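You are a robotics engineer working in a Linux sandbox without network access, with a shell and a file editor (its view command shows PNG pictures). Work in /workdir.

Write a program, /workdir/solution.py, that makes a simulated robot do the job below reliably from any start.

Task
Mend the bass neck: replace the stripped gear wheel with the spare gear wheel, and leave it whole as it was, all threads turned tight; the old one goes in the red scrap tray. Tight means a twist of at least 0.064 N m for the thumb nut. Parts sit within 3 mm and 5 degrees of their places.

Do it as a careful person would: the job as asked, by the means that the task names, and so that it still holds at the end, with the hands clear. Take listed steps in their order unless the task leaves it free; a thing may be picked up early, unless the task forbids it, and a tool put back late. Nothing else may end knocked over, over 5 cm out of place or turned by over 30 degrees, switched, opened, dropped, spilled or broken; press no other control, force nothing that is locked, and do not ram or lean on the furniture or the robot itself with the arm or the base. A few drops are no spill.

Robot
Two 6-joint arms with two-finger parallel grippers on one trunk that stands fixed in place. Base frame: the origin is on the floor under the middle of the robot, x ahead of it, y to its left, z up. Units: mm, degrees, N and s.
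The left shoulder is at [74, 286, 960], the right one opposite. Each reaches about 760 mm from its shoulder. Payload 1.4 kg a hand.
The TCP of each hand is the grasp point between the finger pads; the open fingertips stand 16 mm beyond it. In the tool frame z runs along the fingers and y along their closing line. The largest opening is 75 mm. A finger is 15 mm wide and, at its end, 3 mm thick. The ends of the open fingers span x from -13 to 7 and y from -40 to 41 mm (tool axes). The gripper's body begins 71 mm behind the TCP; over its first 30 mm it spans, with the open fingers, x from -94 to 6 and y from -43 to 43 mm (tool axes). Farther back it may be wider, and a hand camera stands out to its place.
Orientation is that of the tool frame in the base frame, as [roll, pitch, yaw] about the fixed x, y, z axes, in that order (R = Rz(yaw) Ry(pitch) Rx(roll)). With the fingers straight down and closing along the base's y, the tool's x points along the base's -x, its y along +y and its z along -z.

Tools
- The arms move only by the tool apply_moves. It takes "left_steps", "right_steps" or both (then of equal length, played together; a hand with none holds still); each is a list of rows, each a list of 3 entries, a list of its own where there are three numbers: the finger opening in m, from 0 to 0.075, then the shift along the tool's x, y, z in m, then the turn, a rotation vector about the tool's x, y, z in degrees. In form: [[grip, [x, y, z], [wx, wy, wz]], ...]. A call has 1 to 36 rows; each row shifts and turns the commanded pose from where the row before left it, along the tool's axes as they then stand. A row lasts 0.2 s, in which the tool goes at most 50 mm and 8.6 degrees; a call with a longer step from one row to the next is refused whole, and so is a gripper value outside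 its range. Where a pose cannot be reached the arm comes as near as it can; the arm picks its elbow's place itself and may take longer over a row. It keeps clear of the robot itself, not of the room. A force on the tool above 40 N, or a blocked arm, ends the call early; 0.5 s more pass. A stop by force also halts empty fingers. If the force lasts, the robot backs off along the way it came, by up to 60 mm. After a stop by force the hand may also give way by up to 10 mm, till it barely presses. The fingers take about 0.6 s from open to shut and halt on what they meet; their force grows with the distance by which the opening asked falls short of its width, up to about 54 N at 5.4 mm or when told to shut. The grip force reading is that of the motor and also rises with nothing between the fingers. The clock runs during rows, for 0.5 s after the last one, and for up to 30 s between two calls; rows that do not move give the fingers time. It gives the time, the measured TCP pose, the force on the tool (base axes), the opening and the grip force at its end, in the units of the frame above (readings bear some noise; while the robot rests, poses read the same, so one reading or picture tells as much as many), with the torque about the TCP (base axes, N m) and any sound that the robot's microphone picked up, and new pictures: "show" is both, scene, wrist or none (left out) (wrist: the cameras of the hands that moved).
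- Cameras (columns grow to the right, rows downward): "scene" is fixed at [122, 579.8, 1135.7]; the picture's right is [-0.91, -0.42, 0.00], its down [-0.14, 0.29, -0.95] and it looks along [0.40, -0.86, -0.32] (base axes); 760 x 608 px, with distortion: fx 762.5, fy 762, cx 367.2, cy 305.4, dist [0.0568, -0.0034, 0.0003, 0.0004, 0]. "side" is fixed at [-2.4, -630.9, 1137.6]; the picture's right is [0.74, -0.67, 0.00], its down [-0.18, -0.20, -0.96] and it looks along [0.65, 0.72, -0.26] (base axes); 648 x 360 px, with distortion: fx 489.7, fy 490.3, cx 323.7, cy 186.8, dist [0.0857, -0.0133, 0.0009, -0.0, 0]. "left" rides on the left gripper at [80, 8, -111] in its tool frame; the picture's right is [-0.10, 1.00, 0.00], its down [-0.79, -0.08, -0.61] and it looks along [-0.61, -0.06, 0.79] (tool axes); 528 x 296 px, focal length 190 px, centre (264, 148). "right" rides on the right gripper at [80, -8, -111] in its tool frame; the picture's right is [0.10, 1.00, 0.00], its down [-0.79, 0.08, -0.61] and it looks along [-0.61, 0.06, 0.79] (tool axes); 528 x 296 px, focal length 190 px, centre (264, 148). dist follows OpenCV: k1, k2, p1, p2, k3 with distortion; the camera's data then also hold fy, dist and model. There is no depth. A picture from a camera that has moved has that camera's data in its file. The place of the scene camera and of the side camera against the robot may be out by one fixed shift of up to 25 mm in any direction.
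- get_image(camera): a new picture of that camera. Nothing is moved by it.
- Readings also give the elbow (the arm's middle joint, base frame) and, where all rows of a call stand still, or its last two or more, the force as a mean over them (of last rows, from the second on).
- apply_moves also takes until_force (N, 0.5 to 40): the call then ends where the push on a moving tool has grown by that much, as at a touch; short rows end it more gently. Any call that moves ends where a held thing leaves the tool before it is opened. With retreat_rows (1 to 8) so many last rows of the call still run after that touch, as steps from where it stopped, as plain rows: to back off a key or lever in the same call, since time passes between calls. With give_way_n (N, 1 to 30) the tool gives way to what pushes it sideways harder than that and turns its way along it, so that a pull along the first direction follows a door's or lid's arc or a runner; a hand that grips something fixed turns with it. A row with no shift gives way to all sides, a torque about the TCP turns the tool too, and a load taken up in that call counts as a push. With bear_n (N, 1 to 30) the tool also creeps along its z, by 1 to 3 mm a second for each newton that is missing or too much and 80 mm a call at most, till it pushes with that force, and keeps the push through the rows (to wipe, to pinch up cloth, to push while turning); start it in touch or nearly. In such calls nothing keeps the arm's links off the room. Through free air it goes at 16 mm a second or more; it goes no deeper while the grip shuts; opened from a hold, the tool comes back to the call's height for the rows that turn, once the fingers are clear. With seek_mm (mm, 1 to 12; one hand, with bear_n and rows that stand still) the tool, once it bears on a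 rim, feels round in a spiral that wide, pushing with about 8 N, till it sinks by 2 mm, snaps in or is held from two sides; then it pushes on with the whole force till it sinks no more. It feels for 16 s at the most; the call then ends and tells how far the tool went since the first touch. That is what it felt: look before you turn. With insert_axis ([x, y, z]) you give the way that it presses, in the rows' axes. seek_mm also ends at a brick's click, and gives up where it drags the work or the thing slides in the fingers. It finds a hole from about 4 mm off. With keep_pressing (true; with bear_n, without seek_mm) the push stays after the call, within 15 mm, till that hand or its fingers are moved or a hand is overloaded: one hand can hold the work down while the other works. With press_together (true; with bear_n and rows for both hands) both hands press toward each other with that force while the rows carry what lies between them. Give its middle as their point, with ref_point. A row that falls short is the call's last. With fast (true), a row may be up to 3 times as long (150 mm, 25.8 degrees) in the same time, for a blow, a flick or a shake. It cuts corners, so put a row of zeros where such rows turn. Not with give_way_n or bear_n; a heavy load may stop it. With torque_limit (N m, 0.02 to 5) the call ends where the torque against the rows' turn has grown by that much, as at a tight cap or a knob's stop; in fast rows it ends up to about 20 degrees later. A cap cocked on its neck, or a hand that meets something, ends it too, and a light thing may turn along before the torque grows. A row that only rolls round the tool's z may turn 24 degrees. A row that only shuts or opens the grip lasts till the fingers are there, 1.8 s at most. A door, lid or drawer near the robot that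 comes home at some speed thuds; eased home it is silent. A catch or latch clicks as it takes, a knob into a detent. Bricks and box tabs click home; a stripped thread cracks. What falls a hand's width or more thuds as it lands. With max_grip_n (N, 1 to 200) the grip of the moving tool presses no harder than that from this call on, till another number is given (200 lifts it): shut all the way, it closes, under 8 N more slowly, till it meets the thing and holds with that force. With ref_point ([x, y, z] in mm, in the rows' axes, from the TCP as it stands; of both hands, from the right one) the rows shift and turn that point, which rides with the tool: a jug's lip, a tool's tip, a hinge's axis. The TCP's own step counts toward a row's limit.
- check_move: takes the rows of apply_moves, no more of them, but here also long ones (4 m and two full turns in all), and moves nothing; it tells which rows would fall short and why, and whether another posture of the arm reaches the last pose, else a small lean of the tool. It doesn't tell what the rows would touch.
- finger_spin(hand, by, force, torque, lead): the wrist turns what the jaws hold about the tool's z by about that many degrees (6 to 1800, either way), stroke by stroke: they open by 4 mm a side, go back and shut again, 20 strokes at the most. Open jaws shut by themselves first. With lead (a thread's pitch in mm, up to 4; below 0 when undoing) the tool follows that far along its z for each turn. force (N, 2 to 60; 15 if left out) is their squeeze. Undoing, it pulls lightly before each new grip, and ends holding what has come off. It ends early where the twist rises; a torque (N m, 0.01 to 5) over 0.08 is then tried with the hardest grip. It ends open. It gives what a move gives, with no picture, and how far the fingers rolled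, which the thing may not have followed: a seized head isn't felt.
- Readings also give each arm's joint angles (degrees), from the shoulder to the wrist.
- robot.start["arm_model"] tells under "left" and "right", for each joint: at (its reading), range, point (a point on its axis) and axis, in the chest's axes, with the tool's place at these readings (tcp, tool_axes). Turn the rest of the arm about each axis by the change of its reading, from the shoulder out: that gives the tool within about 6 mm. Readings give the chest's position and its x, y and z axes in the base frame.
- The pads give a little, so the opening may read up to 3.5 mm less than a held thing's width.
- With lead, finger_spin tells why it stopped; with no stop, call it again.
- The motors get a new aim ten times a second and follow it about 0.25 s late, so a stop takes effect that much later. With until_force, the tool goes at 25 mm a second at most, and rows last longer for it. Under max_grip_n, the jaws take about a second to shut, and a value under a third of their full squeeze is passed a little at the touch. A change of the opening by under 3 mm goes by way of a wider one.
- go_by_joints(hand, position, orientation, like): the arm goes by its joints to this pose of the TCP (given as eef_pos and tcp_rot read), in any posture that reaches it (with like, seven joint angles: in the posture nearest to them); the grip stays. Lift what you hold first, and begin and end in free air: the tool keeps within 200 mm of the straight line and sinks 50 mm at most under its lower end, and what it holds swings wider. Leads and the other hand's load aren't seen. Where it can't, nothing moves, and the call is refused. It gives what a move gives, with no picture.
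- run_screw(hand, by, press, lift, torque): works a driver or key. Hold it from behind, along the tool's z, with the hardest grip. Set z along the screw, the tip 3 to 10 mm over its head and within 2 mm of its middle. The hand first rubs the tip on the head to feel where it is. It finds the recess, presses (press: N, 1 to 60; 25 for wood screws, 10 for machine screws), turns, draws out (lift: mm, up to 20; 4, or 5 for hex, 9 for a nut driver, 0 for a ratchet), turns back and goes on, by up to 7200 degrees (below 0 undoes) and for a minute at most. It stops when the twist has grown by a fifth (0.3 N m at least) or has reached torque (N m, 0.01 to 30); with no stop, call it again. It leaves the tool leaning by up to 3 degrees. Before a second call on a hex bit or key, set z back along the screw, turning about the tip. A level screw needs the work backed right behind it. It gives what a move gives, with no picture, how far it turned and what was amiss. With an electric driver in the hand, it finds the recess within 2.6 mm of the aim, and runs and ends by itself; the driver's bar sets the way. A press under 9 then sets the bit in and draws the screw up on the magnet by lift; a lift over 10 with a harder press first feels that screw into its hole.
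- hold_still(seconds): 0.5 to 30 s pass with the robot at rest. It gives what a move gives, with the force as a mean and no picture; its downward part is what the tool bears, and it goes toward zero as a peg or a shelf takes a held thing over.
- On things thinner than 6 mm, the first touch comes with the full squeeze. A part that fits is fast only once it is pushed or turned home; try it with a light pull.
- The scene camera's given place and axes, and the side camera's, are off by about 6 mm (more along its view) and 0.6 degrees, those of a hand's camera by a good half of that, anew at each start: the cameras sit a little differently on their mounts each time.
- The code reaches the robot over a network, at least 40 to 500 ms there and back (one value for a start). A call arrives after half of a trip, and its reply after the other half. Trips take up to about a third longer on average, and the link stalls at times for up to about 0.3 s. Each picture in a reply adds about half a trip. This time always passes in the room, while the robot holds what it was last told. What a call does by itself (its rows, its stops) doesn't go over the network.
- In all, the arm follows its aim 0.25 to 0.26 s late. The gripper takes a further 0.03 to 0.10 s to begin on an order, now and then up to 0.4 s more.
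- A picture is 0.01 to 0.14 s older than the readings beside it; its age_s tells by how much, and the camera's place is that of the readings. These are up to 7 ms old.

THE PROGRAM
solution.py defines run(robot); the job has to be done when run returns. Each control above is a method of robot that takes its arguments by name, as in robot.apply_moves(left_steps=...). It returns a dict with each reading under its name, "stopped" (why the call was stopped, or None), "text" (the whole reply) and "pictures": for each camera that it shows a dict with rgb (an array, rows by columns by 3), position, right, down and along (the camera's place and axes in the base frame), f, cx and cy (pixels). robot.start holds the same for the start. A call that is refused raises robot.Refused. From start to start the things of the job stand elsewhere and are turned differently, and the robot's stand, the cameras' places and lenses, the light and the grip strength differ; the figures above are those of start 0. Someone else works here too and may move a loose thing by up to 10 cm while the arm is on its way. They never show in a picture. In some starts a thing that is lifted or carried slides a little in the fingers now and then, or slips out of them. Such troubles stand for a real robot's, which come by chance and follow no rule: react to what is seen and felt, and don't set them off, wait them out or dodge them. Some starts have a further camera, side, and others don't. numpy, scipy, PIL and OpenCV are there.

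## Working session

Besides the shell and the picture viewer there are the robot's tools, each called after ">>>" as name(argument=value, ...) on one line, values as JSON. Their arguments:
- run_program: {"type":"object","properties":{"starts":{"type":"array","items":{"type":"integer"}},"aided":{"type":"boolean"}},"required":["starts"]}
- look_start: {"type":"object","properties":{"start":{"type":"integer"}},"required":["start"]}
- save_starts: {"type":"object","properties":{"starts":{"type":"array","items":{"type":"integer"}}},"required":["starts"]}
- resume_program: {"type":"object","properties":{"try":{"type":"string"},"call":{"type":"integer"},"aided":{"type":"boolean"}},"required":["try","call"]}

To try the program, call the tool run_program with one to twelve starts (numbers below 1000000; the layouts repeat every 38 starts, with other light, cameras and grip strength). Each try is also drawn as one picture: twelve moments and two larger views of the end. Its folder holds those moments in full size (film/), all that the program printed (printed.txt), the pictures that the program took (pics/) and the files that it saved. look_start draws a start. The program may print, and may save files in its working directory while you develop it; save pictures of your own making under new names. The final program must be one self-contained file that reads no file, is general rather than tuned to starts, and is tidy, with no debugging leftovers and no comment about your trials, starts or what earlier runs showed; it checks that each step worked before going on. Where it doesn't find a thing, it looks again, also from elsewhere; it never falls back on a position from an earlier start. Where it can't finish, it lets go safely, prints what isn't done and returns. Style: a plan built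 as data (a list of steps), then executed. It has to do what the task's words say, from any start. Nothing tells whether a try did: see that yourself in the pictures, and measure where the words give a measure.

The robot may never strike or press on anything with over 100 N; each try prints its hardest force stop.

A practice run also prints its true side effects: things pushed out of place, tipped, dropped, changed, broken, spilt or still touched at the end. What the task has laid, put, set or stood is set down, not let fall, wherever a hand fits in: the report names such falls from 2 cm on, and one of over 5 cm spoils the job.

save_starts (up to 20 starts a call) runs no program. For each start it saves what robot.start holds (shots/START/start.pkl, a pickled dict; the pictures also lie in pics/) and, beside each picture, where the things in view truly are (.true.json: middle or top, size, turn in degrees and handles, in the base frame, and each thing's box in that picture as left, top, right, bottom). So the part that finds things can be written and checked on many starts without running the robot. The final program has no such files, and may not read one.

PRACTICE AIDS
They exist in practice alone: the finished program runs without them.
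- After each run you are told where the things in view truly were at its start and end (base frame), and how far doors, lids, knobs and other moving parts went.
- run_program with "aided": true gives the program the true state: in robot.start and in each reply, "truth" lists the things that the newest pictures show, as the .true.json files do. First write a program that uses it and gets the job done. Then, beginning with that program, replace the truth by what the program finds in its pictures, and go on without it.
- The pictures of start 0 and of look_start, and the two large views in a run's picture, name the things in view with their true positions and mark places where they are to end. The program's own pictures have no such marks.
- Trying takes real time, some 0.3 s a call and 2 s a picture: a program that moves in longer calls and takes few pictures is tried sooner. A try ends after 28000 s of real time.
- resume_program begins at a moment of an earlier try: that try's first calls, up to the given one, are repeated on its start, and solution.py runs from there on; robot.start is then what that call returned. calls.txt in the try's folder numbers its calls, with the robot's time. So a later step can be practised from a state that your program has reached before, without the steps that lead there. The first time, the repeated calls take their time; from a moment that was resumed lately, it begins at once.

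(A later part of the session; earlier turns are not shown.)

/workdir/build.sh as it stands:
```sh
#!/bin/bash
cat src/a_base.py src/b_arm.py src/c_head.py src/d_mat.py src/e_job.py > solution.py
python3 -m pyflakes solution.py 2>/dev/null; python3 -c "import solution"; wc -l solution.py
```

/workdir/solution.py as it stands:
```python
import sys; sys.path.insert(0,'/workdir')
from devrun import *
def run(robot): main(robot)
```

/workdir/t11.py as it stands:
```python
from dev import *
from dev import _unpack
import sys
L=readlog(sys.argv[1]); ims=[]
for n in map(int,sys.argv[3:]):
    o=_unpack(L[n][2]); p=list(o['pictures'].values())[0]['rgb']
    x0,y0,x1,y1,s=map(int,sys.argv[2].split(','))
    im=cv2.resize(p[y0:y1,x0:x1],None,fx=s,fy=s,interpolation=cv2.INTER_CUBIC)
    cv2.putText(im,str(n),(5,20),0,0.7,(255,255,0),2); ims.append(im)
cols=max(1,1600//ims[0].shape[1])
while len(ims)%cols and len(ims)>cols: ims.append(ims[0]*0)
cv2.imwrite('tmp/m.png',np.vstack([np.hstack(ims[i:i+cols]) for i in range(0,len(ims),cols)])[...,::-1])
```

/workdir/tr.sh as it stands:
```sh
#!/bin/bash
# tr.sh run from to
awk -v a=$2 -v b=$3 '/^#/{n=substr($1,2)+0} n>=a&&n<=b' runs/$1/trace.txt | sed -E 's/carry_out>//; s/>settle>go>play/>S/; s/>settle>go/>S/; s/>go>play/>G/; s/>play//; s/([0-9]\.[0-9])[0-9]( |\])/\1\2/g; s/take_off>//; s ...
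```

>>> run_program(starts=[97,78,95,101,108,118,120,122,124,126,128,129], aided=true)

```text
start 97: the program ran to its end; ended at 1132 s after 281 calls; force stops 0; side effects: none; picture: runs/027_start97/film.png
truly, at the start (base frame, mm): brass gear wheel middle [458.0, -114.0, 805.0], turned 135.0 degrees; nylon thrust washer middle [458.0, -114.0, 812.0], turned 135.0 degrees; brass gear wheel middle [496.0, -76.0, 805.0], turned 135.0 degrees; nylon thrust washer middle [496.0, -76.0, 812.0], turned 135.0 degrees; spare gear wheel middle [502.0, 56.0, 744.0], turned -102.0 degrees; nylon thrust washer middle [404.0, -61.0, 812.0], turned 135.0 degrees; brass gear wheel middle [443.0, -23.0, 805.0], turned 135.0 degrees; nylon thrust washer middle [443.0, -23.0, 812.0], turned 135.0 degrees; thumb nut middle [458.0, -114.0, 818.0], turned 135.0 degrees; thumb nut middle [496.0, -76.0, 818.0], turned 135.0 degrees; thumb nut middle [404.0, -61.0, 818.0], turned 135.0 degrees; thumb nut middle [443.0, -23.0, 818.0], turned 135.0 degrees; stripped gear wheel middle [404.0, -61.0, 805.0], turned 135.0 degrees; red scrap tray top [666.0, 45.0, 744.0], turned -9.0 degrees; red pole magnet middle [339.0, 144.0, 752.0], turned -45.0 degrees; blue pole magnet middle [371.0, 113.0, 752.0], turned -45.0 degrees
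truly, at the end (base frame, mm): brass gear wheel middle [458.0, -115.0, 805.0], turned 135.0 degrees; nylon thrust washer middle [457.0, -115.0, 812.0], turned 135.0 degrees; brass gear wheel middle [495.0, -77.0, 805.0], turned 135.0 degrees; nylon thrust washer middle [496.0, -77.0, 812.0], turned 135.0 degrees; spare gear wheel middle [403.0, -61.0, 805.0], turned 104.0 degrees; nylon thrust washer middle [404.0, -62.0, 812.0], turned 124.0 degrees; brass gear wheel middle [442.0, -23.0, 805.0], turned 135.0 degrees; nylon thrust washer middle [442.0, -23.0, 812.0], turned 135.0 degrees; thumb nut middle [457.0, -115.0, 818.0], turned 135.0 degrees; thumb nut middle [495.0, -77.0, 818.0], turned 135.0 degrees; thumb nut middle [404.0, -62.0, 818.0], turned 167.0 degrees; thumb nut middle [442.0, -23.0, 818.0], turned 135.0 degrees; stripped gear wheel middle [676.0, 40.0, 748.0], turned 45.0 degrees; red scrap tray top [666.0, 45.0, 744.0], turned -9.0 degrees; red pickup coil middle [223.0, 378.0, 748.0], turned 45.0 degrees; cream pickup cover middle [216.0, 194.0, 748.0], turned -45.0 degrees
#274 the thumb nut bears a twist of 0.26 N m

start 78: the program ran to its end; ended at 1054 s after 285 calls; force stops 0; side effects: none; picture: runs/027_start78/film.png
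truly, at the start (base frame, mm): brass gear wheel middle [458.0, -115.0, 805.0], turned 135.0 degrees; nylon thrust washer middle [458.0, -115.0, 812.0], turned 135.0 degrees; brass gear wheel middle [496.0, -76.0, 805.0], turned 135.0 degrees; nylon thrust washer middle [496.0, -76.0, 812.0], turned 135.0 degrees; spare gear wheel middle [293.0, 79.0, 744.0], turned 23.0 degrees; nylon thrust washer middle [404.0, -61.0, 812.0], turned 135.0 degrees; brass gear wheel middle [443.0, -23.0, 805.0], turned 135.0 degrees; nylon thrust washer middle [443.0, -23.0, 812.0], turned 135.0 degrees; thumb nut middle [458.0, -115.0, 818.0], turned 135.0 degrees; thumb nut middle [496.0, -76.0, 818.0], turned 135.0 degrees; thumb nut middle [404.0, -61.0, 818.0], turned 135.0 degrees; thumb nut middle [443.0, -23.0, 818.0], turned 135.0 degrees; stripped gear wheel middle [404.0, -61.0, 805.0], turned 135.0 degrees; red scrap tray top [636.0, 93.0, 744.0], turned -24.0 degrees; red pole magnet middle [339.0, 144.0, 752.0], turned -45.0 degrees; blue pole magnet middle [371.0, 113.0, 752.0], turned -45.0 degrees
truly, at the end (base frame, mm): brass gear wheel middle [457.0, -115.0, 805.0], turned 135.0 degrees; nylon thrust washer middle [457.0, -115.0, 812.0], turned 135.0 degrees; brass gear wheel middle [495.0, -77.0, 805.0], turned 135.0 degrees; nylon thrust washer middle [495.0, -77.0, 812.0], turned 135.0 degrees; spare gear wheel middle [404.0, -62.0, 805.0], turned 4.0 degrees; nylon thrust washer middle [404.0, -61.0, 812.0], turned 94.0 degrees; brass gear wheel middle [442.0, -24.0, 805.0], turned 135.0 degrees; nylon thrust washer middle [442.0, -24.0, 812.0], turned 135.0 degrees; thumb nut middle [457.0, -115.0, 818.0], turned 135.0 degrees; thumb nut middle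 [496.0, -77.0, 818.0], turned 135.0 degrees; thumb nut middle [404.0, -62.0, 818.0], turned 161.0 degrees; thumb nut middle [442.0, -23.0, 818.0], turned 135.0 degrees; stripped gear wheel middle [642.0, 90.0, 748.0], turned -108.0 degrees; red scrap tray top [636.0, 93.0, 744.0], turned -24.0 degrees; red pickup coil middle [223.0, 378.0, 748.0], turned 45.0 degrees; cream pickup cover middle [216.0, 194.0, 748.0], turned -45.0 degrees
#135 trying to take off the stripped gear wheel: the right arm stopped: stopped in row 10 (right hand): the held thing left the tool; the commanded pose is now the measured one
#279 the thumb nut bears a twist of 0.34 N m

start 95: the program ran to its end; ended at 1153 s after 303 calls; force stops 0; side effects: none; picture: runs/027_start95/film.png
truly, at the start (base frame, mm): brass gear wheel middle [458.0, -115.0, 805.0], turned 135.0 degrees; nylon thrust washer middle [458.0, -115.0, 812.0], turned 135.0 degrees; brass gear wheel middle [496.0, -76.0, 805.0], turned 135.0 degrees; nylon thrust washer middle [496.0, -76.0, 812.0], turned 135.0 degrees; spare gear wheel middle [631.0, -46.0, 744.0], turned -49.0 degrees; nylon thrust washer middle [404.0, -61.0, 812.0], turned 135.0 degrees; brass gear wheel middle [443.0, -23.0, 805.0], turned 135.0 degrees; nylon thrust washer middle [443.0, -23.0, 812.0], turned 135.0 degrees; thumb nut middle [458.0, -115.0, 818.0], turned 135.0 degrees; thumb nut middle [496.0, -76.0, 818.0], turned 135.0 degrees; thumb nut middle [404.0, -61.0, 818.0], turned 135.0 degrees; thumb nut middle [443.0, -23.0, 818.0], turned 135.0 degrees; stripped gear wheel middle [404.0, -61.0, 805.0], turned 135.0 degrees; red scrap tray top [670.0, 79.0, 744.0], turned -42.0 degrees; red pole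 magnet middle [339.0, 144.0, 752.0], turned -45.0 degrees; blue pole magnet middle [371.0, 113.0, 752.0], turned -45.0 degrees
truly, at the end (base frame, mm): brass gear wheel middle [459.0, -114.0, 805.0], turned 135.0 degrees; nylon thrust washer middle [459.0, -114.0, 812.0], turned 134.0 degrees; brass gear wheel middle [497.0, -76.0, 805.0], turned 135.0 degrees; nylon thrust washer middle [497.0, -76.0, 812.0], turned 137.0 degrees; spare gear wheel middle [406.0, -60.0, 805.0], turned 16.0 degrees; nylon thrust washer middle [406.0, -59.0, 812.0], turned -73.0 degrees; brass gear wheel middle [444.0, -22.0, 805.0], turned 135.0 degrees; nylon thrust washer middle [443.0, -22.0, 812.0], turned 139.0 degrees; thumb nut middle [459.0, -114.0, 818.0], turned 135.0 degrees; thumb nut middle [497.0, -75.0, 818.0], turned 135.0 degrees; thumb nut middle [405.0, -60.0, 818.0], turned 165.0 degrees; thumb nut middle [444.0, -22.0, 818.0], turned 135.0 degrees; stripped gear wheel middle [677.0, 77.0, 748.0], turned -148.0 degrees; red scrap tray top [670.0, 79.0, 744.0], turned -42.0 degrees; red pickup coil middle [223.0, 378.0, 748.0], turned 45.0 degrees; cream pickup cover middle [216.0, 194.0, 748.0], turned -45.0 degrees
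#161 trying to put on the spare gear wheel: the left arm stopped: stopped in row 1 (left hand): the held thing left the tool; the commanded pose is now the measured one
#296 the thumb nut bears a twist of 0.28 N m

start 101: the program ran to its end; ended at 1001 s after 278 calls; force stops 0; side effects: none; picture: runs/027_start101/film.png
truly, at the start (base frame, mm): brass gear wheel middle [458.0, -114.0, 805.0], turned 135.0 degrees; nylon thrust washer middle [458.0, -114.0, 812.0], turned 135.0 degrees; brass gear wheel middle [496.0, -76.0, 805.0], turned 135.0 degrees; nylon thrust washer middle [496.0, -76.0, 812.0], turned 135.0 degrees; spare gear wheel middle [222.0, 32.0, 744.0], turned -109.0 degrees; nylon thrust washer middle [404.0, -61.0, 812.0], turned 135.0 degrees; brass gear wheel middle [443.0, -23.0, 805.0], turned 135.0 degrees; nylon thrust washer middle [443.0, -23.0, 812.0], turned 135.0 degrees; thumb nut middle [458.0, -114.0, 818.0], turned 135.0 degrees; thumb nut middle [496.0, -76.0, 818.0], turned 135.0 degrees; thumb nut middle [404.0, -61.0, 818.0], turned 135.0 degrees; thumb nut middle [443.0, -23.0, 818.0], turned 135.0 degrees; stripped gear wheel middle [404.0, -61.0, 805.0], turned 135.0 degrees; red scrap tray top [540.0, 88.0, 744.0], turned -50.0 degrees; red pole magnet middle [339.0, 144.0, 752.0], turned -45.0 degrees; blue pole magnet middle [371.0, 113.0, 752.0], turned -45.0 degrees
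truly, at the end (base frame, mm): brass gear wheel middle [457.0, -116.0, 805.0], turned 135.0 degrees; nylon thrust washer middle [457.0, -115.0, 812.0], turned 135.0 degrees; brass gear wheel middle [495.0, -77.0, 805.0], turned 135.0 degrees; nylon thrust washer middle [495.0, -77.0, 812.0], turned 135.0 degrees; spare gear wheel middle [404.0, -62.0, 805.0], turned 134.0 degrees; nylon thrust washer middle [404.0, -62.0, 812.0], turned 137.0 degrees; brass gear wheel middle [441.0, -24.0, 805.0], turned 135.0 degrees; nylon thrust washer middle [441.0, -24.0, 812.0], turned 135.0 degrees; thumb nut middle [457.0, -115.0, 818.0], turned 135.0 degrees; thumb nut middle [495.0, -77.0, 818.0], turned 135.0 degrees; thumb nut middle [403.0, -62.0, 818.0], turned 166.0 degrees; thumb nut middle [441.0, -24.0, 818.0], turned 135.0 degrees; stripped gear wheel middle [544.0, 87.0, 748.0], turned -163.0 degrees; red scrap tray top [540.0, 88.0, 744.0], turned -50.0 degrees; red pickup coil middle [223.0, 378.0, 748.0], turned 45.0 degrees; cream pickup cover middle [216.0, 194.0, 748.0], turned -45.0 degrees
#272 the thumb nut bears a twist of 0.26 N m

start 108: the program ran to its end; ended at 1126 s after 279 calls; force stops 0; side effects: none; picture: runs/027_start108/film.png
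truly, at the start (base frame, mm): brass gear wheel middle [494.0, -150.0, 805.0], turned 135.0 degrees; nylon thrust washer middle [494.0, -150.0, 812.0], turned 135.0 degrees; brass gear wheel middle [532.0, -112.0, 805.0], turned 135.0 degrees; nylon thrust washer middle [532.0, -112.0, 812.0], turned 135.0 degrees; spare gear wheel middle [539.0, 93.0, 744.0], turned -135.0 degrees; nylon thrust washer middle [440.0, -96.0, 812.0], turned 135.0 degrees; brass gear wheel middle [478.0, -58.0, 805.0], turned 135.0 degrees; nylon thrust washer middle [478.0, -58.0, 812.0], turned 135.0 degrees; thumb nut middle [494.0, -150.0, 818.0], turned 135.0 degrees; thumb nut middle [532.0, -112.0, 818.0], turned 135.0 degrees; thumb nut middle [440.0, -96.0, 818.0], turned 135.0 degrees; thumb nut middle [478.0, -58.0, 818.0], turned 135.0 degrees; stripped gear wheel middle [440.0, -96.0, 805.0], turned 135.0 degrees; red scrap tray top [627.0, 44.0, 744.0], turned -20.0 degrees; cream pickup cover middle [251.0, 159.0, 748.0], turned -45.0 degrees; red pole magnet middle [375.0, 109.0, 752.0], turned -45.0 degrees
truly, at the end (base frame, mm): brass gear wheel middle [493.0, -150.0, 805.0], turned 135.0 degrees; nylon thrust washer middle [493.0, -150.0, 812.0], turned 135.0 degrees; brass gear wheel middle [531.0, -112.0, 805.0], turned 135.0 degrees; nylon thrust washer middle [531.0, -112.0, 812.0], turned 135.0 degrees; spare gear wheel middle [439.0, -96.0, 805.0], turned 22.0 degrees; nylon thrust washer middle [439.0, -96.0, 812.0], turned 135.0 degrees; brass gear wheel middle [478.0, -58.0, 805.0], turned 135.0 degrees; nylon thrust washer middle [478.0, -58.0, 812.0], turned 135.0 degrees; thumb nut middle [493.0, -150.0, 818.0], turned 135.0 degrees; thumb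 nut middle [532.0, -112.0, 818.0], turned 135.0 degrees; thumb nut middle [440.0, -96.0, 818.0], turned 164.0 degrees; thumb nut middle [478.0, -58.0, 818.0], turned 135.0 degrees; stripped gear wheel middle [633.0, 40.0, 748.0], turned -100.0 degrees; red scrap tray top [627.0, 44.0, 744.0], turned -20.0 degrees; red pickup coil middle [258.0, 343.0, 748.0], turned 45.0 degrees; black pickup cover middle [159.0, 251.0, 748.0], turned -45.0 degrees
#155 trying to put on the spare gear wheel: the left arm stopped: stopped in row 10 (left hand): the held thing left the tool; the commanded pose is now the measured one
#273 the thumb nut bears a twist of 0.30 N m

start 118: the program ran to its end; ended at 1041 s after 279 calls; force stops 0; side effects: none; picture: runs/027_start118/film.png
truly, at the start (base frame, mm): brass gear wheel middle [458.0, -115.0, 805.0], turned 135.0 degrees; nylon thrust washer middle [458.0, -115.0, 812.0], turned 135.0 degrees; brass gear wheel middle [496.0, -76.0, 805.0], turned 135.0 degrees; nylon thrust washer middle [496.0, -76.0, 812.0], turned 135.0 degrees; spare gear wheel middle [284.0, 18.0, 744.0], turned 176.0 degrees; nylon thrust washer middle [404.0, -61.0, 812.0], turned 135.0 degrees; brass gear wheel middle [443.0, -23.0, 805.0], turned 135.0 degrees; nylon thrust washer middle [443.0, -23.0, 812.0], turned 135.0 degrees; thumb nut middle [458.0, -115.0, 818.0], turned 135.0 degrees; thumb nut middle [496.0, -76.0, 818.0], turned 135.0 degrees; thumb nut middle [404.0, -61.0, 818.0], turned 135.0 degrees; thumb nut middle [443.0, -23.0, 818.0], turned 135.0 degrees; stripped gear wheel middle [404.0, -61.0, 805.0], turned 135.0 degrees; red scrap tray top [549.0, 122.0, 744.0], turned -15.0 degrees;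 red pole magnet middle [339.0, 144.0, 752.0], turned -45.0 degrees; blue pole magnet middle [371.0, 113.0, 752.0], turned -45.0 degrees
truly, at the end (base frame, mm): brass gear wheel middle [458.0, -115.0, 805.0], turned 135.0 degrees; nylon thrust washer middle [458.0, -115.0, 812.0], turned 135.0 degrees; brass gear wheel middle [496.0, -77.0, 805.0], turned 135.0 degrees; nylon thrust washer middle [496.0, -77.0, 812.0], turned 135.0 degrees; spare gear wheel middle [404.0, -62.0, 805.0], turned 80.0 degrees; nylon thrust washer middle [404.0, -62.0, 812.0], turned 135.0 degrees; brass gear wheel middle [442.0, -23.0, 805.0], turned 135.0 degrees; nylon thrust washer middle [442.0, -23.0, 812.0], turned 135.0 degrees; thumb nut middle [458.0, -115.0, 818.0], turned 135.0 degrees; thumb nut middle [496.0, -77.0, 818.0], turned 135.0 degrees; thumb nut middle [404.0, -61.0, 818.0], turned 160.0 degrees; thumb nut middle [442.0, -23.0, 818.0], turned 135.0 degrees; stripped gear wheel middle [558.0, 122.0, 748.0], turned -46.0 degrees; red scrap tray top [549.0, 122.0, 744.0], turned -15.0 degrees; red pickup coil middle [223.0, 378.0, 748.0], turned 45.0 degrees; cream pickup cover middle [216.0, 194.0, 748.0], turned -45.0 degrees
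#272 the thumb nut bears a twist of 0.31 N m

start 120: the program ran to its end; ended at 1005 s after 270 calls; force stops 0; side effects: none; picture: runs/027_start120/film.png
truly, at the start (base frame, mm): brass gear wheel middle [458.0, -115.0, 805.0], turned 135.0 degrees; nylon thrust washer middle [458.0, -115.0, 812.0], turned 135.0 degrees; brass gear wheel middle [496.0, -76.0, 805.0], turned 135.0 degrees; nylon thrust washer middle [496.0, -76.0, 812.0], turned 135.0 degrees; spare gear wheel middle [313.0, 2.0, 744.0], turned 28.0 degrees; nylon thrust washer middle [404.0, -61.0, 812.0], turned 135.0 degrees; brass gear wheel middle [443.0, -23.0, 805.0], turned 135.0 degrees; nylon thrust washer middle [443.0, -23.0, 812.0], turned 135.0 degrees; thumb nut middle [458.0, -115.0, 818.0], turned 135.0 degrees; thumb nut middle [496.0, -76.0, 818.0], turned 135.0 degrees; thumb nut middle [404.0, -61.0, 818.0], turned 135.0 degrees; thumb nut middle [443.0, -23.0, 818.0], turned 135.0 degrees; stripped gear wheel middle [404.0, -61.0, 805.0], turned 135.0 degrees; red scrap tray top [576.0, 109.0, 744.0], turned -14.0 degrees; red pole magnet middle [339.0, 144.0, 752.0], turned -45.0 degrees; blue pole magnet middle [371.0, 113.0, 752.0], turned -45.0 degrees
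truly, at the end (base frame, mm): brass gear wheel middle [458.0, -115.0, 805.0], turned 135.0 degrees; nylon thrust washer middle [458.0, -115.0, 812.0], turned 135.0 degrees; brass gear wheel middle [496.0, -77.0, 805.0], turned 135.0 degrees; nylon thrust washer middle [496.0, -77.0, 812.0], turned 136.0 degrees; spare gear wheel middle [404.0, -61.0, 805.0], turned -68.0 degrees; nylon thrust washer middle [404.0, -61.0, 812.0], turned 135.0 degrees; brass gear wheel middle [442.0, -23.0, 805.0], turned 135.0 degrees; nylon thrust washer middle [442.0, -23.0, 812.0], turned 136.0 degrees; thumb nut middle [458.0, -115.0, 818.0], turned 135.0 degrees; thumb nut middle [496.0, -77.0, 818.0], turned 135.0 degrees; thumb nut middle [404.0, -61.0, 818.0], turned -134.0 degrees; thumb nut middle [442.0, -23.0, 818.0], turned 135.0 degrees; stripped gear wheel middle [575.0, 112.0, 748.0], turned -100.0 degrees; red scrap tray top [576.0, 109.0, 744.0], turned -14.0 degrees; red pickup coil middle [223.0, 378.0, 748.0], turned 45.0 degrees; cream pickup cover middle [216.0, 194.0, 748.0], turned -45.0 degrees
#264 the thumb nut bears a twist of 0.23 N m

start 122: the program ran to its end; ended at 1058 s after 266 calls; force stops 0; side effects: none; picture: runs/027_start122/film.png
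truly, at the start (base frame, mm): brass gear wheel middle [458.0, -115.0, 805.0], turned 135.0 degrees; nylon thrust washer middle [458.0, -115.0, 812.0], turned 135.0 degrees; brass gear wheel middle [496.0, -76.0, 805.0], turned 135.0 degrees; nylon thrust washer middle [496.0, -76.0, 812.0], turned 135.0 degrees; spare gear wheel middle [312.0, 2.0, 744.0], turned 60.0 degrees; nylon thrust washer middle [404.0, -61.0, 812.0], turned 135.0 degrees; brass gear wheel middle [443.0, -23.0, 805.0], turned 135.0 degrees; nylon thrust washer middle [443.0, -23.0, 812.0], turned 135.0 degrees; thumb nut middle [458.0, -115.0, 818.0], turned 135.0 degrees; thumb nut middle [496.0, -76.0, 818.0], turned 135.0 degrees; thumb nut middle [404.0, -61.0, 818.0], turned 135.0 degrees; thumb nut middle [443.0, -23.0, 818.0], turned 135.0 degrees; stripped gear wheel middle [404.0, -61.0, 805.0], turned 135.0 degrees; red scrap tray top [615.0, 75.0, 744.0], turned -30.0 degrees; red pole magnet middle [339.0, 144.0, 752.0], turned -45.0 degrees; blue pole magnet middle [371.0, 113.0, 752.0], turned -45.0 degrees
truly, at the end (base frame, mm): brass gear wheel middle [458.0, -115.0, 805.0], turned 135.0 degrees; nylon thrust washer middle [458.0, -114.0, 812.0], turned 135.0 degrees; brass gear wheel middle [496.0, -77.0, 805.0], turned 135.0 degrees; nylon thrust washer middle [496.0, -76.0, 812.0], turned 135.0 degrees; spare gear wheel middle [404.0, -61.0, 805.0], turned -32.0 degrees; nylon thrust washer middle [404.0, -61.0, 812.0], turned 135.0 degrees; brass gear wheel middle [442.0, -23.0, 805.0], turned 135.0 degrees; nylon thrust washer middle [442.0, -23.0, 812.0], turned 135.0 degrees; thumb nut middle [458.0, -115.0, 818.0], turned 135.0 degrees; thumb nut middle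 [496.0, -76.0, 818.0], turned 135.0 degrees; thumb nut middle [404.0, -61.0, 818.0], turned 66.0 degrees; thumb nut middle [442.0, -23.0, 818.0], turned 135.0 degrees; stripped gear wheel middle [622.0, 72.0, 748.0], turned -16.0 degrees; red scrap tray top [615.0, 75.0, 744.0], turned -30.0 degrees; cream pickup cover middle [216.0, 194.0, 748.0], turned -45.0 degrees; red pickup coil middle [223.0, 378.0, 748.0], turned 45.0 degrees
#260 the thumb nut bears a twist of 0.28 N m

start 124: the program ran to its end; ended at 1064 s after 276 calls; force stops 0; side effects: none; picture: runs/027_start124/film.png
truly, at the start (base frame, mm): brass gear wheel middle [458.0, -114.0, 805.0], turned 135.0 degrees; nylon thrust washer middle [458.0, -114.0, 812.0], turned 135.0 degrees; brass gear wheel middle [496.0, -76.0, 805.0], turned 135.0 degrees; nylon thrust washer middle [496.0, -76.0, 812.0], turned 135.0 degrees; spare gear wheel middle [305.0, 22.0, 744.0], turned 159.0 degrees; nylon thrust washer middle [404.0, -61.0, 812.0], turned 135.0 degrees; brass gear wheel middle [443.0, -23.0, 805.0], turned 135.0 degrees; nylon thrust washer middle [443.0, -23.0, 812.0], turned 135.0 degrees; thumb nut middle [458.0, -114.0, 818.0], turned 135.0 degrees; thumb nut middle [496.0, -76.0, 818.0], turned 135.0 degrees; thumb nut middle [404.0, -61.0, 818.0], turned 135.0 degrees; thumb nut middle [443.0, -23.0, 818.0], turned 135.0 degrees; stripped gear wheel middle [404.0, -61.0, 805.0], turned 135.0 degrees; red scrap tray top [616.0, 32.0, 744.0], turned -18.0 degrees; red pole magnet middle [339.0, 144.0, 752.0], turned -45.0 degrees; blue pole magnet middle [371.0, 113.0, 752.0], turned -45.0 degrees
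truly, at the end (base frame, mm): brass gear wheel middle [458.0, -115.0, 805.0], turned 135.0 degrees; nylon thrust washer middle [458.0, -115.0, 812.0], turned 135.0 degrees; brass gear wheel middle [496.0, -76.0, 805.0], turned 135.0 degrees; nylon thrust washer middle [496.0, -76.0, 812.0], turned 135.0 degrees; spare gear wheel middle [404.0, -61.0, 805.0], turned 66.0 degrees; nylon thrust washer middle [404.0, -61.0, 812.0], turned -105.0 degrees; brass gear wheel middle [443.0, -23.0, 805.0], turned 135.0 degrees; nylon thrust washer middle [443.0, -23.0, 812.0], turned 134.0 degrees; thumb nut middle [458.0, -115.0, 818.0], turned 135.0 degrees; thumb nut middle [496.0, -76.0, 818.0], turned 135.0 degrees; thumb nut middle [404.0, -61.0, 818.0], turned 161.0 degrees; thumb nut middle [442.0, -23.0, 818.0], turned 135.0 degrees; stripped gear wheel middle [627.0, 28.0, 748.0], turned -153.0 degrees; red scrap tray top [616.0, 32.0, 744.0], turned -18.0 degrees; red pickup coil middle [223.0, 378.0, 748.0], turned 45.0 degrees; cream pickup cover middle [216.0, 194.0, 748.0], turned -45.0 degrees
#270 the thumb nut bears a twist of 0.35 N m

start 126: the program ran to its end; ended at 1034 s after 263 calls; force stops 0; side effects: none; picture: runs/027_start126/film.png
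truly, at the start (base frame, mm): brass gear wheel middle [458.0, -114.0, 805.0], turned 135.0 degrees; nylon thrust washer middle [458.0, -114.0, 812.0], turned 135.0 degrees; brass gear wheel middle [496.0, -76.0, 805.0], turned 135.0 degrees; nylon thrust washer middle [496.0, -76.0, 812.0], turned 135.0 degrees; spare gear wheel middle [297.0, 99.0, 744.0], turned -135.0 degrees; nylon thrust washer middle [404.0, -61.0, 812.0], turned 135.0 degrees; brass gear wheel middle [443.0, -23.0, 805.0], turned 135.0 degrees; nylon thrust washer middle [443.0, -23.0, 812.0], turned 135.0 degrees; thumb nut middle [458.0, -114.0, 818.0], turned 135.0 degrees; thumb nut middle [496.0, -76.0, 818.0], turned 135.0 degrees; thumb nut middle [404.0, -61.0, 818.0], turned 135.0 degrees; thumb nut middle [443.0, -23.0, 818.0], turned 135.0 degrees; stripped gear wheel middle [404.0, -61.0, 805.0], turned 135.0 degrees; red scrap tray top [629.0, 21.0, 744.0], turned -74.0 degrees; red pole magnet middle [339.0, 144.0, 752.0], turned -45.0 degrees; blue pole magnet middle [371.0, 113.0, 752.0], turned -45.0 degrees
truly, at the end (base frame, mm): brass gear wheel middle [458.0, -115.0, 805.0], turned 135.0 degrees; nylon thrust washer middle [458.0, -114.0, 812.0], turned 135.0 degrees; brass gear wheel middle [496.0, -76.0, 805.0], turned 135.0 degrees; nylon thrust washer middle [496.0, -76.0, 812.0], turned 135.0 degrees; spare gear wheel middle [404.0, -60.0, 805.0], turned 144.0 degrees; brass gear wheel middle [442.0, -23.0, 805.0], turned 135.0 degrees; thumb nut middle [458.0, -114.0, 818.0], turned 135.0 degrees; thumb nut middle [496.0, -76.0, 818.0], turned 135.0 degrees; thumb nut middle [404.0, -61.0, 818.0], turned 163.0 degrees; thumb nut middle [442.0, -23.0,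 818.0], turned 135.0 degrees; stripped gear wheel middle [640.0, 19.0, 748.0], turned -83.0 degrees; red scrap tray top [629.0, 21.0, 744.0], turned -74.0 degrees; cream pickup cover middle [216.0, 194.0, 748.0], turned -45.0 degrees; red pickup coil middle [223.0, 378.0, 748.0], turned 45.0 degrees; blue pole magnet middle [369.0, 174.0, 752.0], turned -45.0 degrees; red pole magnet middle [339.0, 144.0, 752.0], turned -45.0 degrees
#257 the thumb nut bears a twist of 0.24 N m

start 128: the program ran to its end; ended at 979 s after 266 calls; force stops 0; side effects: none; picture: runs/027_start128/film.png
truly, at the start (base frame, mm): brass gear wheel middle [458.0, -114.0, 805.0], turned 135.0 degrees; nylon thrust washer middle [458.0, -114.0, 812.0], turned 135.0 degrees; brass gear wheel middle [496.0, -76.0, 805.0], turned 135.0 degrees; nylon thrust washer middle [496.0, -76.0, 812.0], turned 135.0 degrees; spare gear wheel middle [298.0, 37.0, 744.0], turned 12.0 degrees; nylon thrust washer middle [404.0, -61.0, 812.0], turned 135.0 degrees; brass gear wheel middle [443.0, -23.0, 805.0], turned 135.0 degrees; nylon thrust washer middle [443.0, -23.0, 812.0], turned 135.0 degrees; thumb nut middle [458.0, -114.0, 818.0], turned 135.0 degrees; thumb nut middle [496.0, -76.0, 818.0], turned 135.0 degrees; thumb nut middle [404.0, -61.0, 818.0], turned 135.0 degrees; thumb nut middle [443.0, -23.0, 818.0], turned 135.0 degrees; stripped gear wheel middle [404.0, -61.0, 805.0], turned 135.0 degrees; red scrap tray top [656.0, 78.0, 744.0], turned -21.0 degrees; red pole magnet middle [339.0, 144.0, 752.0], turned -45.0 degrees; blue pole magnet middle [371.0, 113.0, 752.0], turned -45.0 degrees
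truly, at the end (base frame, mm): brass gear wheel middle [458.0, -115.0, 805.0], turned 135.0 degrees; nylon thrust washer middle [458.0, -115.0, 812.0], turned 135.0 degrees; brass gear wheel middle [496.0, -77.0, 805.0], turned 135.0 degrees; nylon thrust washer middle [496.0, -77.0, 812.0], turned 135.0 degrees; spare gear wheel middle [404.0, -61.0, 805.0], turned -54.0 degrees; nylon thrust washer middle [404.0, -61.0, 812.0], turned 134.0 degrees; brass gear wheel middle [442.0, -23.0, 805.0], turned 135.0 degrees; nylon thrust washer middle [442.0, -23.0, 812.0], turned 135.0 degrees; thumb nut middle [458.0, -115.0, 818.0], turned 135.0 degrees; thumb nut middle [496.0, -77.0, 818.0], turned 135.0 degrees; thumb nut middle [404.0, -61.0, 818.0], turned 91.0 degrees; thumb nut middle [442.0, -23.0, 818.0], turned 135.0 degrees; stripped gear wheel middle [670.0, 75.0, 748.0], turned -144.0 degrees; red scrap tray top [656.0, 78.0, 744.0], turned -21.0 degrees; red pickup coil middle [223.0, 378.0, 748.0], turned 45.0 degrees; cream pickup cover middle [216.0, 194.0, 748.0], turned -45.0 degrees
#260 the thumb nut bears a twist of 0.20 N m

start 129: the program ran to its end; ended at 1050 s after 276 calls; force stops 0; side effects: none; picture: runs/027_start129/film.png
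truly, at the start (base frame, mm): brass gear wheel middle [458.0, -114.0, 805.0], turned 135.0 degrees; nylon thrust washer middle [458.0, -114.0, 812.0], turned 135.0 degrees; brass gear wheel middle [496.0, -76.0, 805.0], turned 135.0 degrees; nylon thrust washer middle [496.0, -76.0, 812.0], turned 135.0 degrees; spare gear wheel middle [306.0, 33.0, 744.0], turned 42.0 degrees; nylon thrust washer middle [404.0, -61.0, 812.0], turned 135.0 degrees; brass gear wheel middle [443.0, -23.0, 805.0], turned 135.0 degrees; nylon thrust washer middle [443.0, -23.0, 812.0], turned 135.0 degrees; thumb nut middle [458.0, -114.0, 818.0], turned 135.0 degrees; thumb nut middle [496.0, -76.0, 818.0], turned 135.0 degrees; thumb nut middle [404.0, -61.0, 818.0], turned 135.0 degrees; thumb nut middle [443.0, -23.0, 818.0], turned 135.0 degrees; stripped gear wheel middle [404.0, -61.0, 805.0], turned 135.0 degrees; red scrap tray top [665.0, 48.0, 744.0], turned -39.0 degrees; red pole magnet middle [339.0, 144.0, 752.0], turned -45.0 degrees; blue pole magnet middle [371.0, 113.0, 752.0], turned -45.0 degrees
truly, at the end (base frame, mm): brass gear wheel middle [458.0, -115.0, 805.0], turned 135.0 degrees; nylon thrust washer middle [458.0, -115.0, 812.0], turned 135.0 degrees; brass gear wheel middle [496.0, -77.0, 805.0], turned 135.0 degrees; nylon thrust washer middle [496.0, -77.0, 812.0], turned 135.0 degrees; spare gear wheel middle [404.0, -61.0, 805.0], turned -45.0 degrees; nylon thrust washer middle [404.0, -62.0, 812.0], turned -155.0 degrees; brass gear wheel middle [442.0, -23.0, 805.0], turned 135.0 degrees; nylon thrust washer middle [442.0, -23.0, 812.0], turned 135.0 degrees; thumb nut middle [458.0, -115.0, 818.0], turned 135.0 degrees; thumb nut middle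 [496.0, -77.0, 818.0], turned 135.0 degrees; thumb nut middle [404.0, -61.0, 818.0], turned 163.0 degrees; thumb nut middle [442.0, -23.0, 818.0], turned 135.0 degrees; stripped gear wheel middle [677.0, 43.0, 748.0], turned -143.0 degrees; red scrap tray top [665.0, 48.0, 744.0], turned -39.0 degrees; red pickup coil middle [223.0, 378.0, 748.0], turned 45.0 degrees; cream pickup cover middle [216.0, 194.0, 748.0], turned -45.0 degrees
#270 the thumb nut bears a twist of 0.29 N m
```

```bash
cd /workdir && ./build.sh && cp solution.py good_v2.py && python3 t18.py 027_start78 027_start95 027_start108 | cut -c1-120; ./tr.sh 027_start78 132 142 200; ./tr.sh 027_start95 157 166 200
```

```text
1551 solution.py
027_start78
  #111 lay_aside>travel>settle: thumb nut [359  40 847] tilt 1
  #116 : thumb nut [359  42 744] tilt 0
  #124 lay_aside>travel>settle: hrust washer [318   2 845] tilt 0
  #129 : hrust washer [320   4 742] tilt 0
  #145 lay_aside>travel>settle: d gear wheel [279 -33 844] tilt 0
  #150 : d gear wheel [281 -34 744] tilt 0
  #158 locate_tray>views_of>close_views: d gear wheel [585 106 873] tilt 9
  #159 travel>settle>go: d gear wheel [641  91 852] tilt 25
  #164 : d gear wheel [642  90 748] tilt 0
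  #171 go: e gear wheel [291  78 785] tilt 0
  #176 slide_on>set_on_stud>tremble: e gear wheel [404 -62 822] tilt 0
  #180 over_stud>travel>settle: e gear wheel [404 -61 805] tilt 0
  #187 go: hrust washer [319   4 783] tilt 0
  #192 slide_on>set_on_stud>tremble: hrust washer [405 -61 819] tilt 0
  #196 over_stud>travel>settle: hrust washer [404 -61 812] tilt 0
  #203 go: thumb nut [358  40 783] tilt 0
  #208 start_thread>set_on_stud>tremble: thumb nut [403 -62 824] tilt 0
  #277 nut_is_tight>grip_nut>reach: thumb nut [404 -62 818] tilt 0
027_start95
  #106 lay_aside>travel>settle: thumb nut [331  18 845] tilt 1
  #111 : thumb nut [334  20 744] tilt 0
  #118 lay_aside>travel>settle: hrust washer [303 -48 846] tilt 0
  #123 : hrust washer [307 -47 742] tilt 0
  #133 lay_aside>travel>settle: d gear wheel [321  75 846] tilt 0
  #138 : d gear wheel [322  77 744] tilt 0
  #148 locate_tray>views_of>close_views: d gear wheel [581 113 877] tilt 19
  #149 travel>settle>go: d gear wheel [672  80 852] tilt 38
  #154 : d gear wheel [677  77 748] tilt 0
  #164 : e gear wheel [656 -69 744] tilt 0
  #176 : e gear wheel [658 -57 744] tilt 0
  #179 take>pick>close_views: e gear wheel [652 -61 744] tilt 0
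  #185 take>lay_aside>travel: e gear wheel [305  87 842] tilt 27
  #190 take>pick>travel: e gear wheel [310  95 744] tilt 0
  #194 go: e gear wheel [308  92 781] tilt 1
  #199 slide_on>set_on_stud>tremble: e gear wheel [405 -60 820] tilt 1
  #203 over_stud>travel>settle: e gear wheel [406 -60 805] tilt 0
  #210 go: hrust washer [307 -46 785] tilt 0
  #215 slide_on>set_on_stud>tremble: hrust washer [409 -59 823] tilt 0
  #216 slide_on>set_on_stud>tremble: hrust washer [405 -59 817] tilt 0
  #228 go: thumb nut [335  19 780] tilt 1
  #233 start_thread>set_on_stud>tremble: thumb nut [406 -60 824] tilt 0
  #294 nut_is_tight>grip_nut>reach: thumb nut [405 -60 818] tilt 0
027_start108
  #105 lay_aside>travel>settle: thumb nut [364 -21 849] tilt 1
  #110 : thumb nut [366 -21 744] tilt 0
  #117 lay_aside>travel>settle: hrust washer [332 -65 847] tilt 0
  #122 : hrust washer [333 -64 742] tilt 0
  #129 lay_aside>travel>settle: d gear wheel [310  -3 845] tilt 1
  #134 : d gear wheel [313  -2 744] tilt 0
  #143 locate_tray>views_of>close_views: d gear wheel [574  67 877] tilt 29
  #144 travel>settle>go: d gear wheel [631  42 854] tilt 38
  #149 : d gear wheel [633  40 748] tilt 0
  #158 take>pick>travel: e gear wheel [541 104 744] tilt 0
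  #164 take>lay_aside>travel: e gear wheel [310   2 849] tilt 1
  #170 take>pick>travel: e gear wheel [313  -1 744] tilt 0
  #174 go: e gear wheel [313  -3 783] tilt 0
  #179 slide_on>set_on_stud>tremble: e gear wheel [439 -97 818] tilt 0
  #183 over_stud>travel>settle: e gear wheel [440 -96 805] tilt 0
  #190 go: hrust washer [333 -65 783] tilt 0
  #195 slide_on>set_on_stud>tremble: hrust washer [440 -97 819] tilt 0
  #199 over_stud>travel>settle: hrust washer [439 -96 812] tilt 0
  #206 go: thumb nut [364 -21 783] tilt 1
  #211 start_thread>set_on_stud>tremble: thumb nut [440 -96 824] tilt 0
#132 t480 r lift_off>reach>S tip [-0.2 -0.6 -21.3] h-46 l0 op 36.7 F [1.1 -0.8 0.4] Tz -0.0 
#133 t484 r lift_off>reach>S tip [0.7 0.2 -18.4] h-46 l0 op 36.7 F [-0.5 0.9 -0.1] Tz 0.0 
#134 t485 r lift_off>close tip [0.4 0.5 -18.9] h-46 l0 op 24.5 F [-0.5 -0.3 -0.4] Tz -0.0 
#135 t488 r lift_off>go tip [-0.2 1.0 12.0] h-46 l0 op 0.0 F [0.3 0.8 0.0] Tz 0.0 stopped in row 10 (right hand): the held thing left the tool; the commanded pose is now the measured one
== trying to take off the stripped gear wheel: the right arm stopped: stopped in row 10 (right hand): the held thing left the tool; the commanded pose is now the measured one
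#136 t489 r recover>open tip [-0.2 1.0 12.5] h-46 l0 op 30.0 F [-1.0 -0.6 0.4] Tz 0.0 
#137 t490 r recover>rise>go tip [-0.5 0.8 25.3] h-46 l0 op 30.0 F [4.4 2.8 -0.9] Tz 0.0 
#138 t494 r lift_off>over_stud>travel>S tip [-0.4 -0.8 24.1] h-47 l0 op 37.0 F [0.1 -0.7 -0.7] Tz 0.0 
#139 t498 r lift_off>over_stud>reach>S tip [0.3 -0.3 7.5] h-46 l0 op 37.0 F [-2.5 0.0 -1.2] Tz 0.0 
#140 t502 r lift_off>reach>S tip [0.3 0.1 -18.1] h-47 l0 op 37.0 F [-0.8 0.8 0.1] Tz -0.0 
#141 t506 r lift_off>reach>S tip [0.3 0.6 -18.8] h-46 l0 op 37.0 F [-1.6 0.4 0.4] Tz 0.0 
#142 t507 r lift_off>close tip [0.6 0.0 -18.7] h-46 l0 op 24.5 F [-2.2 -1.0 -0.6] Tz 0.0 
#157 t577 l take>pick>travel>S tip [230.0 26.2 29.3] h-35 l50 op 42.4 F [0.1 0.4 -0.3] Tz 0.0 
#158 t582 l take>pick>S tip [229.6 24.9 -50.6] h-35 l50 op 42.4 F [-1.6 -0.4 -0.1] Tz 0.0 
#159 t588 l take>pick>tremble tip [230.4 25.8 -78.6] h-35 l51 op 42.4 F [1.1 -0.4 1.0] Tz -0.0 
#160 t589 l take>pick>close tip [230.3 25.8 -79.0] h-35 l51 op 24.2 F [-0.4 0.5 0.2] Tz -0.0 
#161 t600 l take>lay_aside>travel>rise>go tip [232.1 25.4 -77.4] h-35 l51 op 0.0 F [-0.1 -0.1 0.6] Tz 0.0 stopped in row 1 (left hand): the held thing left the tool; the commanded pose is now the meas
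== trying to put on the spare gear wheel: the left arm stopped: stopped in row 1 (left hand): the held thing left the tool; the commanded pose is now the measured one
#162 t602 l recover>open tip [232.7 25.0 -77.2] h-35 l51 op 30.0 F [1.0 0.1 0.3] Tz -0.0 
#163 t604 l recover>rise>go tip [232.6 27.2 29.8] h-35 l51 op 30.0 F [9.5 -5.9 -1.3] Tz 0.0 
#165 t617 l take>pick>close_views>travel>S tip [135.5 79.8 54.1] h-30 l30 op 74.8 F [-1.0 1.5 0.9] Tz 0.0 
```

```bash
cd /workdir && ./tr.sh 027_start95 165 186 130; ./tr.sh 027_start108 150 164 130; python3 t11.py 027_start95 164,60,364,220,2.5 158 159
```

```text
#165 t617 l take>pick>close_views>travel>S tip [135.5 79.8 54.1] h-30 l30 op 74.8 F [-1.0 1.5 0.9] Tz 0.0 
#167 t629 l take>pick>close_views>travel>park>go tip [-162.7 357.1 158.2] h0 l5 op 74.8 F [-0.4 -1.9 -1.6] Tz 0.0 
#168 t637 r take>pick>close_views>travel>S tip [88.1 -61.8 51.4] h23 l1 op 75.0 F [1.4 1.4 -1.3] Tz -0.0 
#169 t639 r take>pick>close_views>travel>S tip [84.9 -62.0 46.0] h23 l1 op 75.0 F [3.8 2.3 0.6] Tz 0.0 
#170 t646 r take>pick>travel>S tip [257.1 6.1 32.8] h-22 l55 op 43.0 F [3.0 1.6 -1.3] Tz 0.0 
#171 t650 r take>pick>S tip [261.7 13.7 -13.4] h-21 l56 op 43.0 F [-0.4 -0.3 9.7] Tz 0.3 
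#172 t658 r take>pick>tremble tip [266.3 8.6 -72.6] h-24 l57 op 43.0 F [-1.3 -1.4 1.9] Tz -0.1 
#173 t662 r take>pick>tremble tip [266.2 12.5 -76.1] h-23 l57 op 43.0 F [-0.4 0.4 9.7] Tz 0.1 
#174 t663 r take>pick>close tip [269.3 11.2 -73.2] h-24 l58 op 0.0 F [-0.2 -0.3 9.4] Tz 0.1 
#175 t665 r take>pick>open tip [269.4 11.6 -73.4] h-24 l57 op 42.8 F [-0.8 -1.8 9.0] Tz 0.1 
#177 t676 r take>pick>close_views>travel>rise>go tip [254.9 -3.3 -26.8] h-26 l55 op 42.8 F [-3.4 -1.6 -5.7] Tz 0.0 
#178 t678 r take>pick>close_views>travel>rise>go tip [265.6 4.0 63.3] h-26 l57 op 42.8 F [1.4 1.4 0.2] Tz 0.0 
#179 t685 r take>pick>close_views>travel>S tip [92.4 -58.9 66.5] h23 l3 op 74.8 F [2.0 0.9 -0.2] Tz -0.0 
#180 t691 r take>pick>travel>S tip [247.5 12.2 32.7] h-22 l55 op 42.8 F [-2.2 -1.8 -0.5] Tz 0.0 
#181 t696 r take>pick>S tip [247.5 12.9 -51.1] h-22 l55 op 42.8 F [-1.3 -0.2 0.8] Tz 0.0 
#182 t702 r take>pick>tremble tip [247.5 13.1 -75.4] h-22 l56 op 42.8 F [0.6 1.6 1.7] Tz -0.0 
#183 t703 r take>pick>close tip [247.5 13.0 -75.3] h-22 l56 op 24.4 F [-2.2 -0.8 2.1] Tz -0.0 
#184 t714 r take>lay_aside>travel>rise>go tip [243.6 11.0 25.0] h-22 l55 op 24.4 F [0.1 -0.4 -0.8] Tz 0.0 
#185 t722 r take>lay_aside>travel>S tip [-108.1 145.9 22.6] h73 l29 op 24.4 F [0.3 -0.7 -0.9] Tz -0.0 
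#186 t726 r take>lay_aside>lower>S tip [-106.4 149.6 -56.8] h73 l30 op 24.4 F [-0.2 -0.9 -1.6] Tz -0.0 
#150 t586 l scrap>in_tray>locate_tray>views_of>close_views>travel>S tip [144.8 158.2 54.3] h-24 l30 op 74.9 F [1.2 0.2 0.5] Tz 0.0
== done: lay the stripped gear wheel in the red tray
#151 t595 l take>pick>travel>S tip [103.9 187.4 24.8] h-19 l14 op 43.0 F [-1.4 0.7 0.0] Tz -0.0 
#152 t600 l take>pick>S tip [102.2 188.1 -58.2] h-18 l10 op 43.0 F [1.1 -0.7 -0.2] Tz 0.0 
#153 t606 l take>pick>tremble tip [104.5 187.3 -82.1] h-19 l11 op 43.0 F [-5.2 2.7 1.6] Tz 0.0 
#154 t608 l take>pick>close tip [104.7 187.3 -81.7] h-19 l11 op 24.5 F [1.1 -0.3 1.0] Tz 0.0 
#155 t612 l take>lay_aside>travel>rise>go tip [105.8 188.0 8.8] h-19 l14 op 0.0 F [-8.7 3.8 -1.8] Tz -0.0 stopped in row 10 (left 
== trying to put on the spare gear wheel: the left arm stopped: stopped in row 10 (left hand): the held thing left the tool; the c
#156 t614 l recover>open tip [105.1 189.9 3.7] h-19 l13 op 30.1 F [-11.2 4.3 -3.0] Tz 0.0 
#157 t616 l recover>rise>go tip [104.4 188.2 29.2] h-19 l13 op 30.1 F [-6.8 2.6 -0.4] Tz 0.0 
#158 t625 l take>pick>travel>S tip [108.9 188.5 25.4] h12 l20 op 43.0 F [0.9 0.4 -0.5] Tz -0.0 
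#159 t634 l take>pick>travel>S tip [106.7 199.1 25.9] h23 l13 op 43.0 F [-10.8 3.7 -0.4] Tz -0.0 
#160 t639 l take>pick>S tip [103.0 202.7 -58.7] h23 l10 op 43.0 F [2.1 -0.5 -0.5] Tz -0.0 
#161 t645 l take>pick>tremble tip [106.1 198.4 -81.7] h23 l10 op 43.0 F [-0.7 -0.4 0.5] Tz -0.0 
#162 t647 l take>pick>close tip [105.3 198.9 -81.8] h23 l10 op 25.2 F [2.2 -1.2 1.1] Tz -0.0 
#163 t652 l take>lay_aside>travel>rise>go tip [107.0 198.8 27.0] h23 l13 op 25.2 F [-1.3 1.2 -1.5] Tz -0.0 
#164 t659 l take>lay_aside>travel>S tip [-127.8 95.2 24.8] h-75 l10 op 25.2 F [-0.6 1.2 -0.7] Tz 0.0 Traceback (most recent call last):
  File "/workdir/t11.py", line 7, in <module>
    x0,y0,x1,y1,s=map(int,sys.argv[2].split(','))
    ^^^^^^^^^^^^^
ValueError: invalid literal for int() with base 10: '2.5'
```

View /workdir/tmp/m.png

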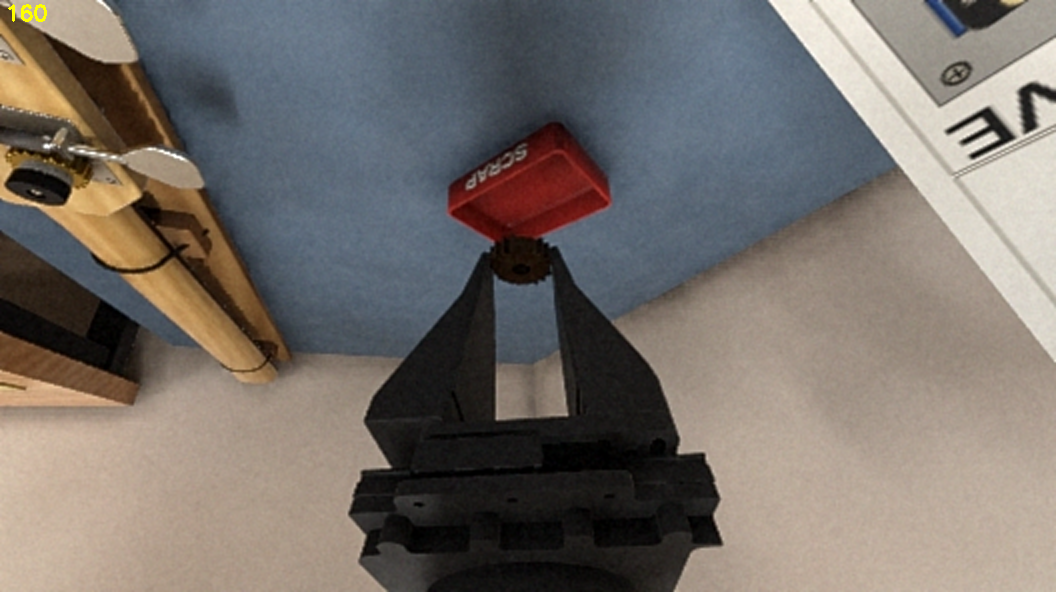

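```bash
cd /workdir && python3 t11.py 027_start95 134,30,394,230,2 157 158 159 171 173 182
```

```text
(no output)
```

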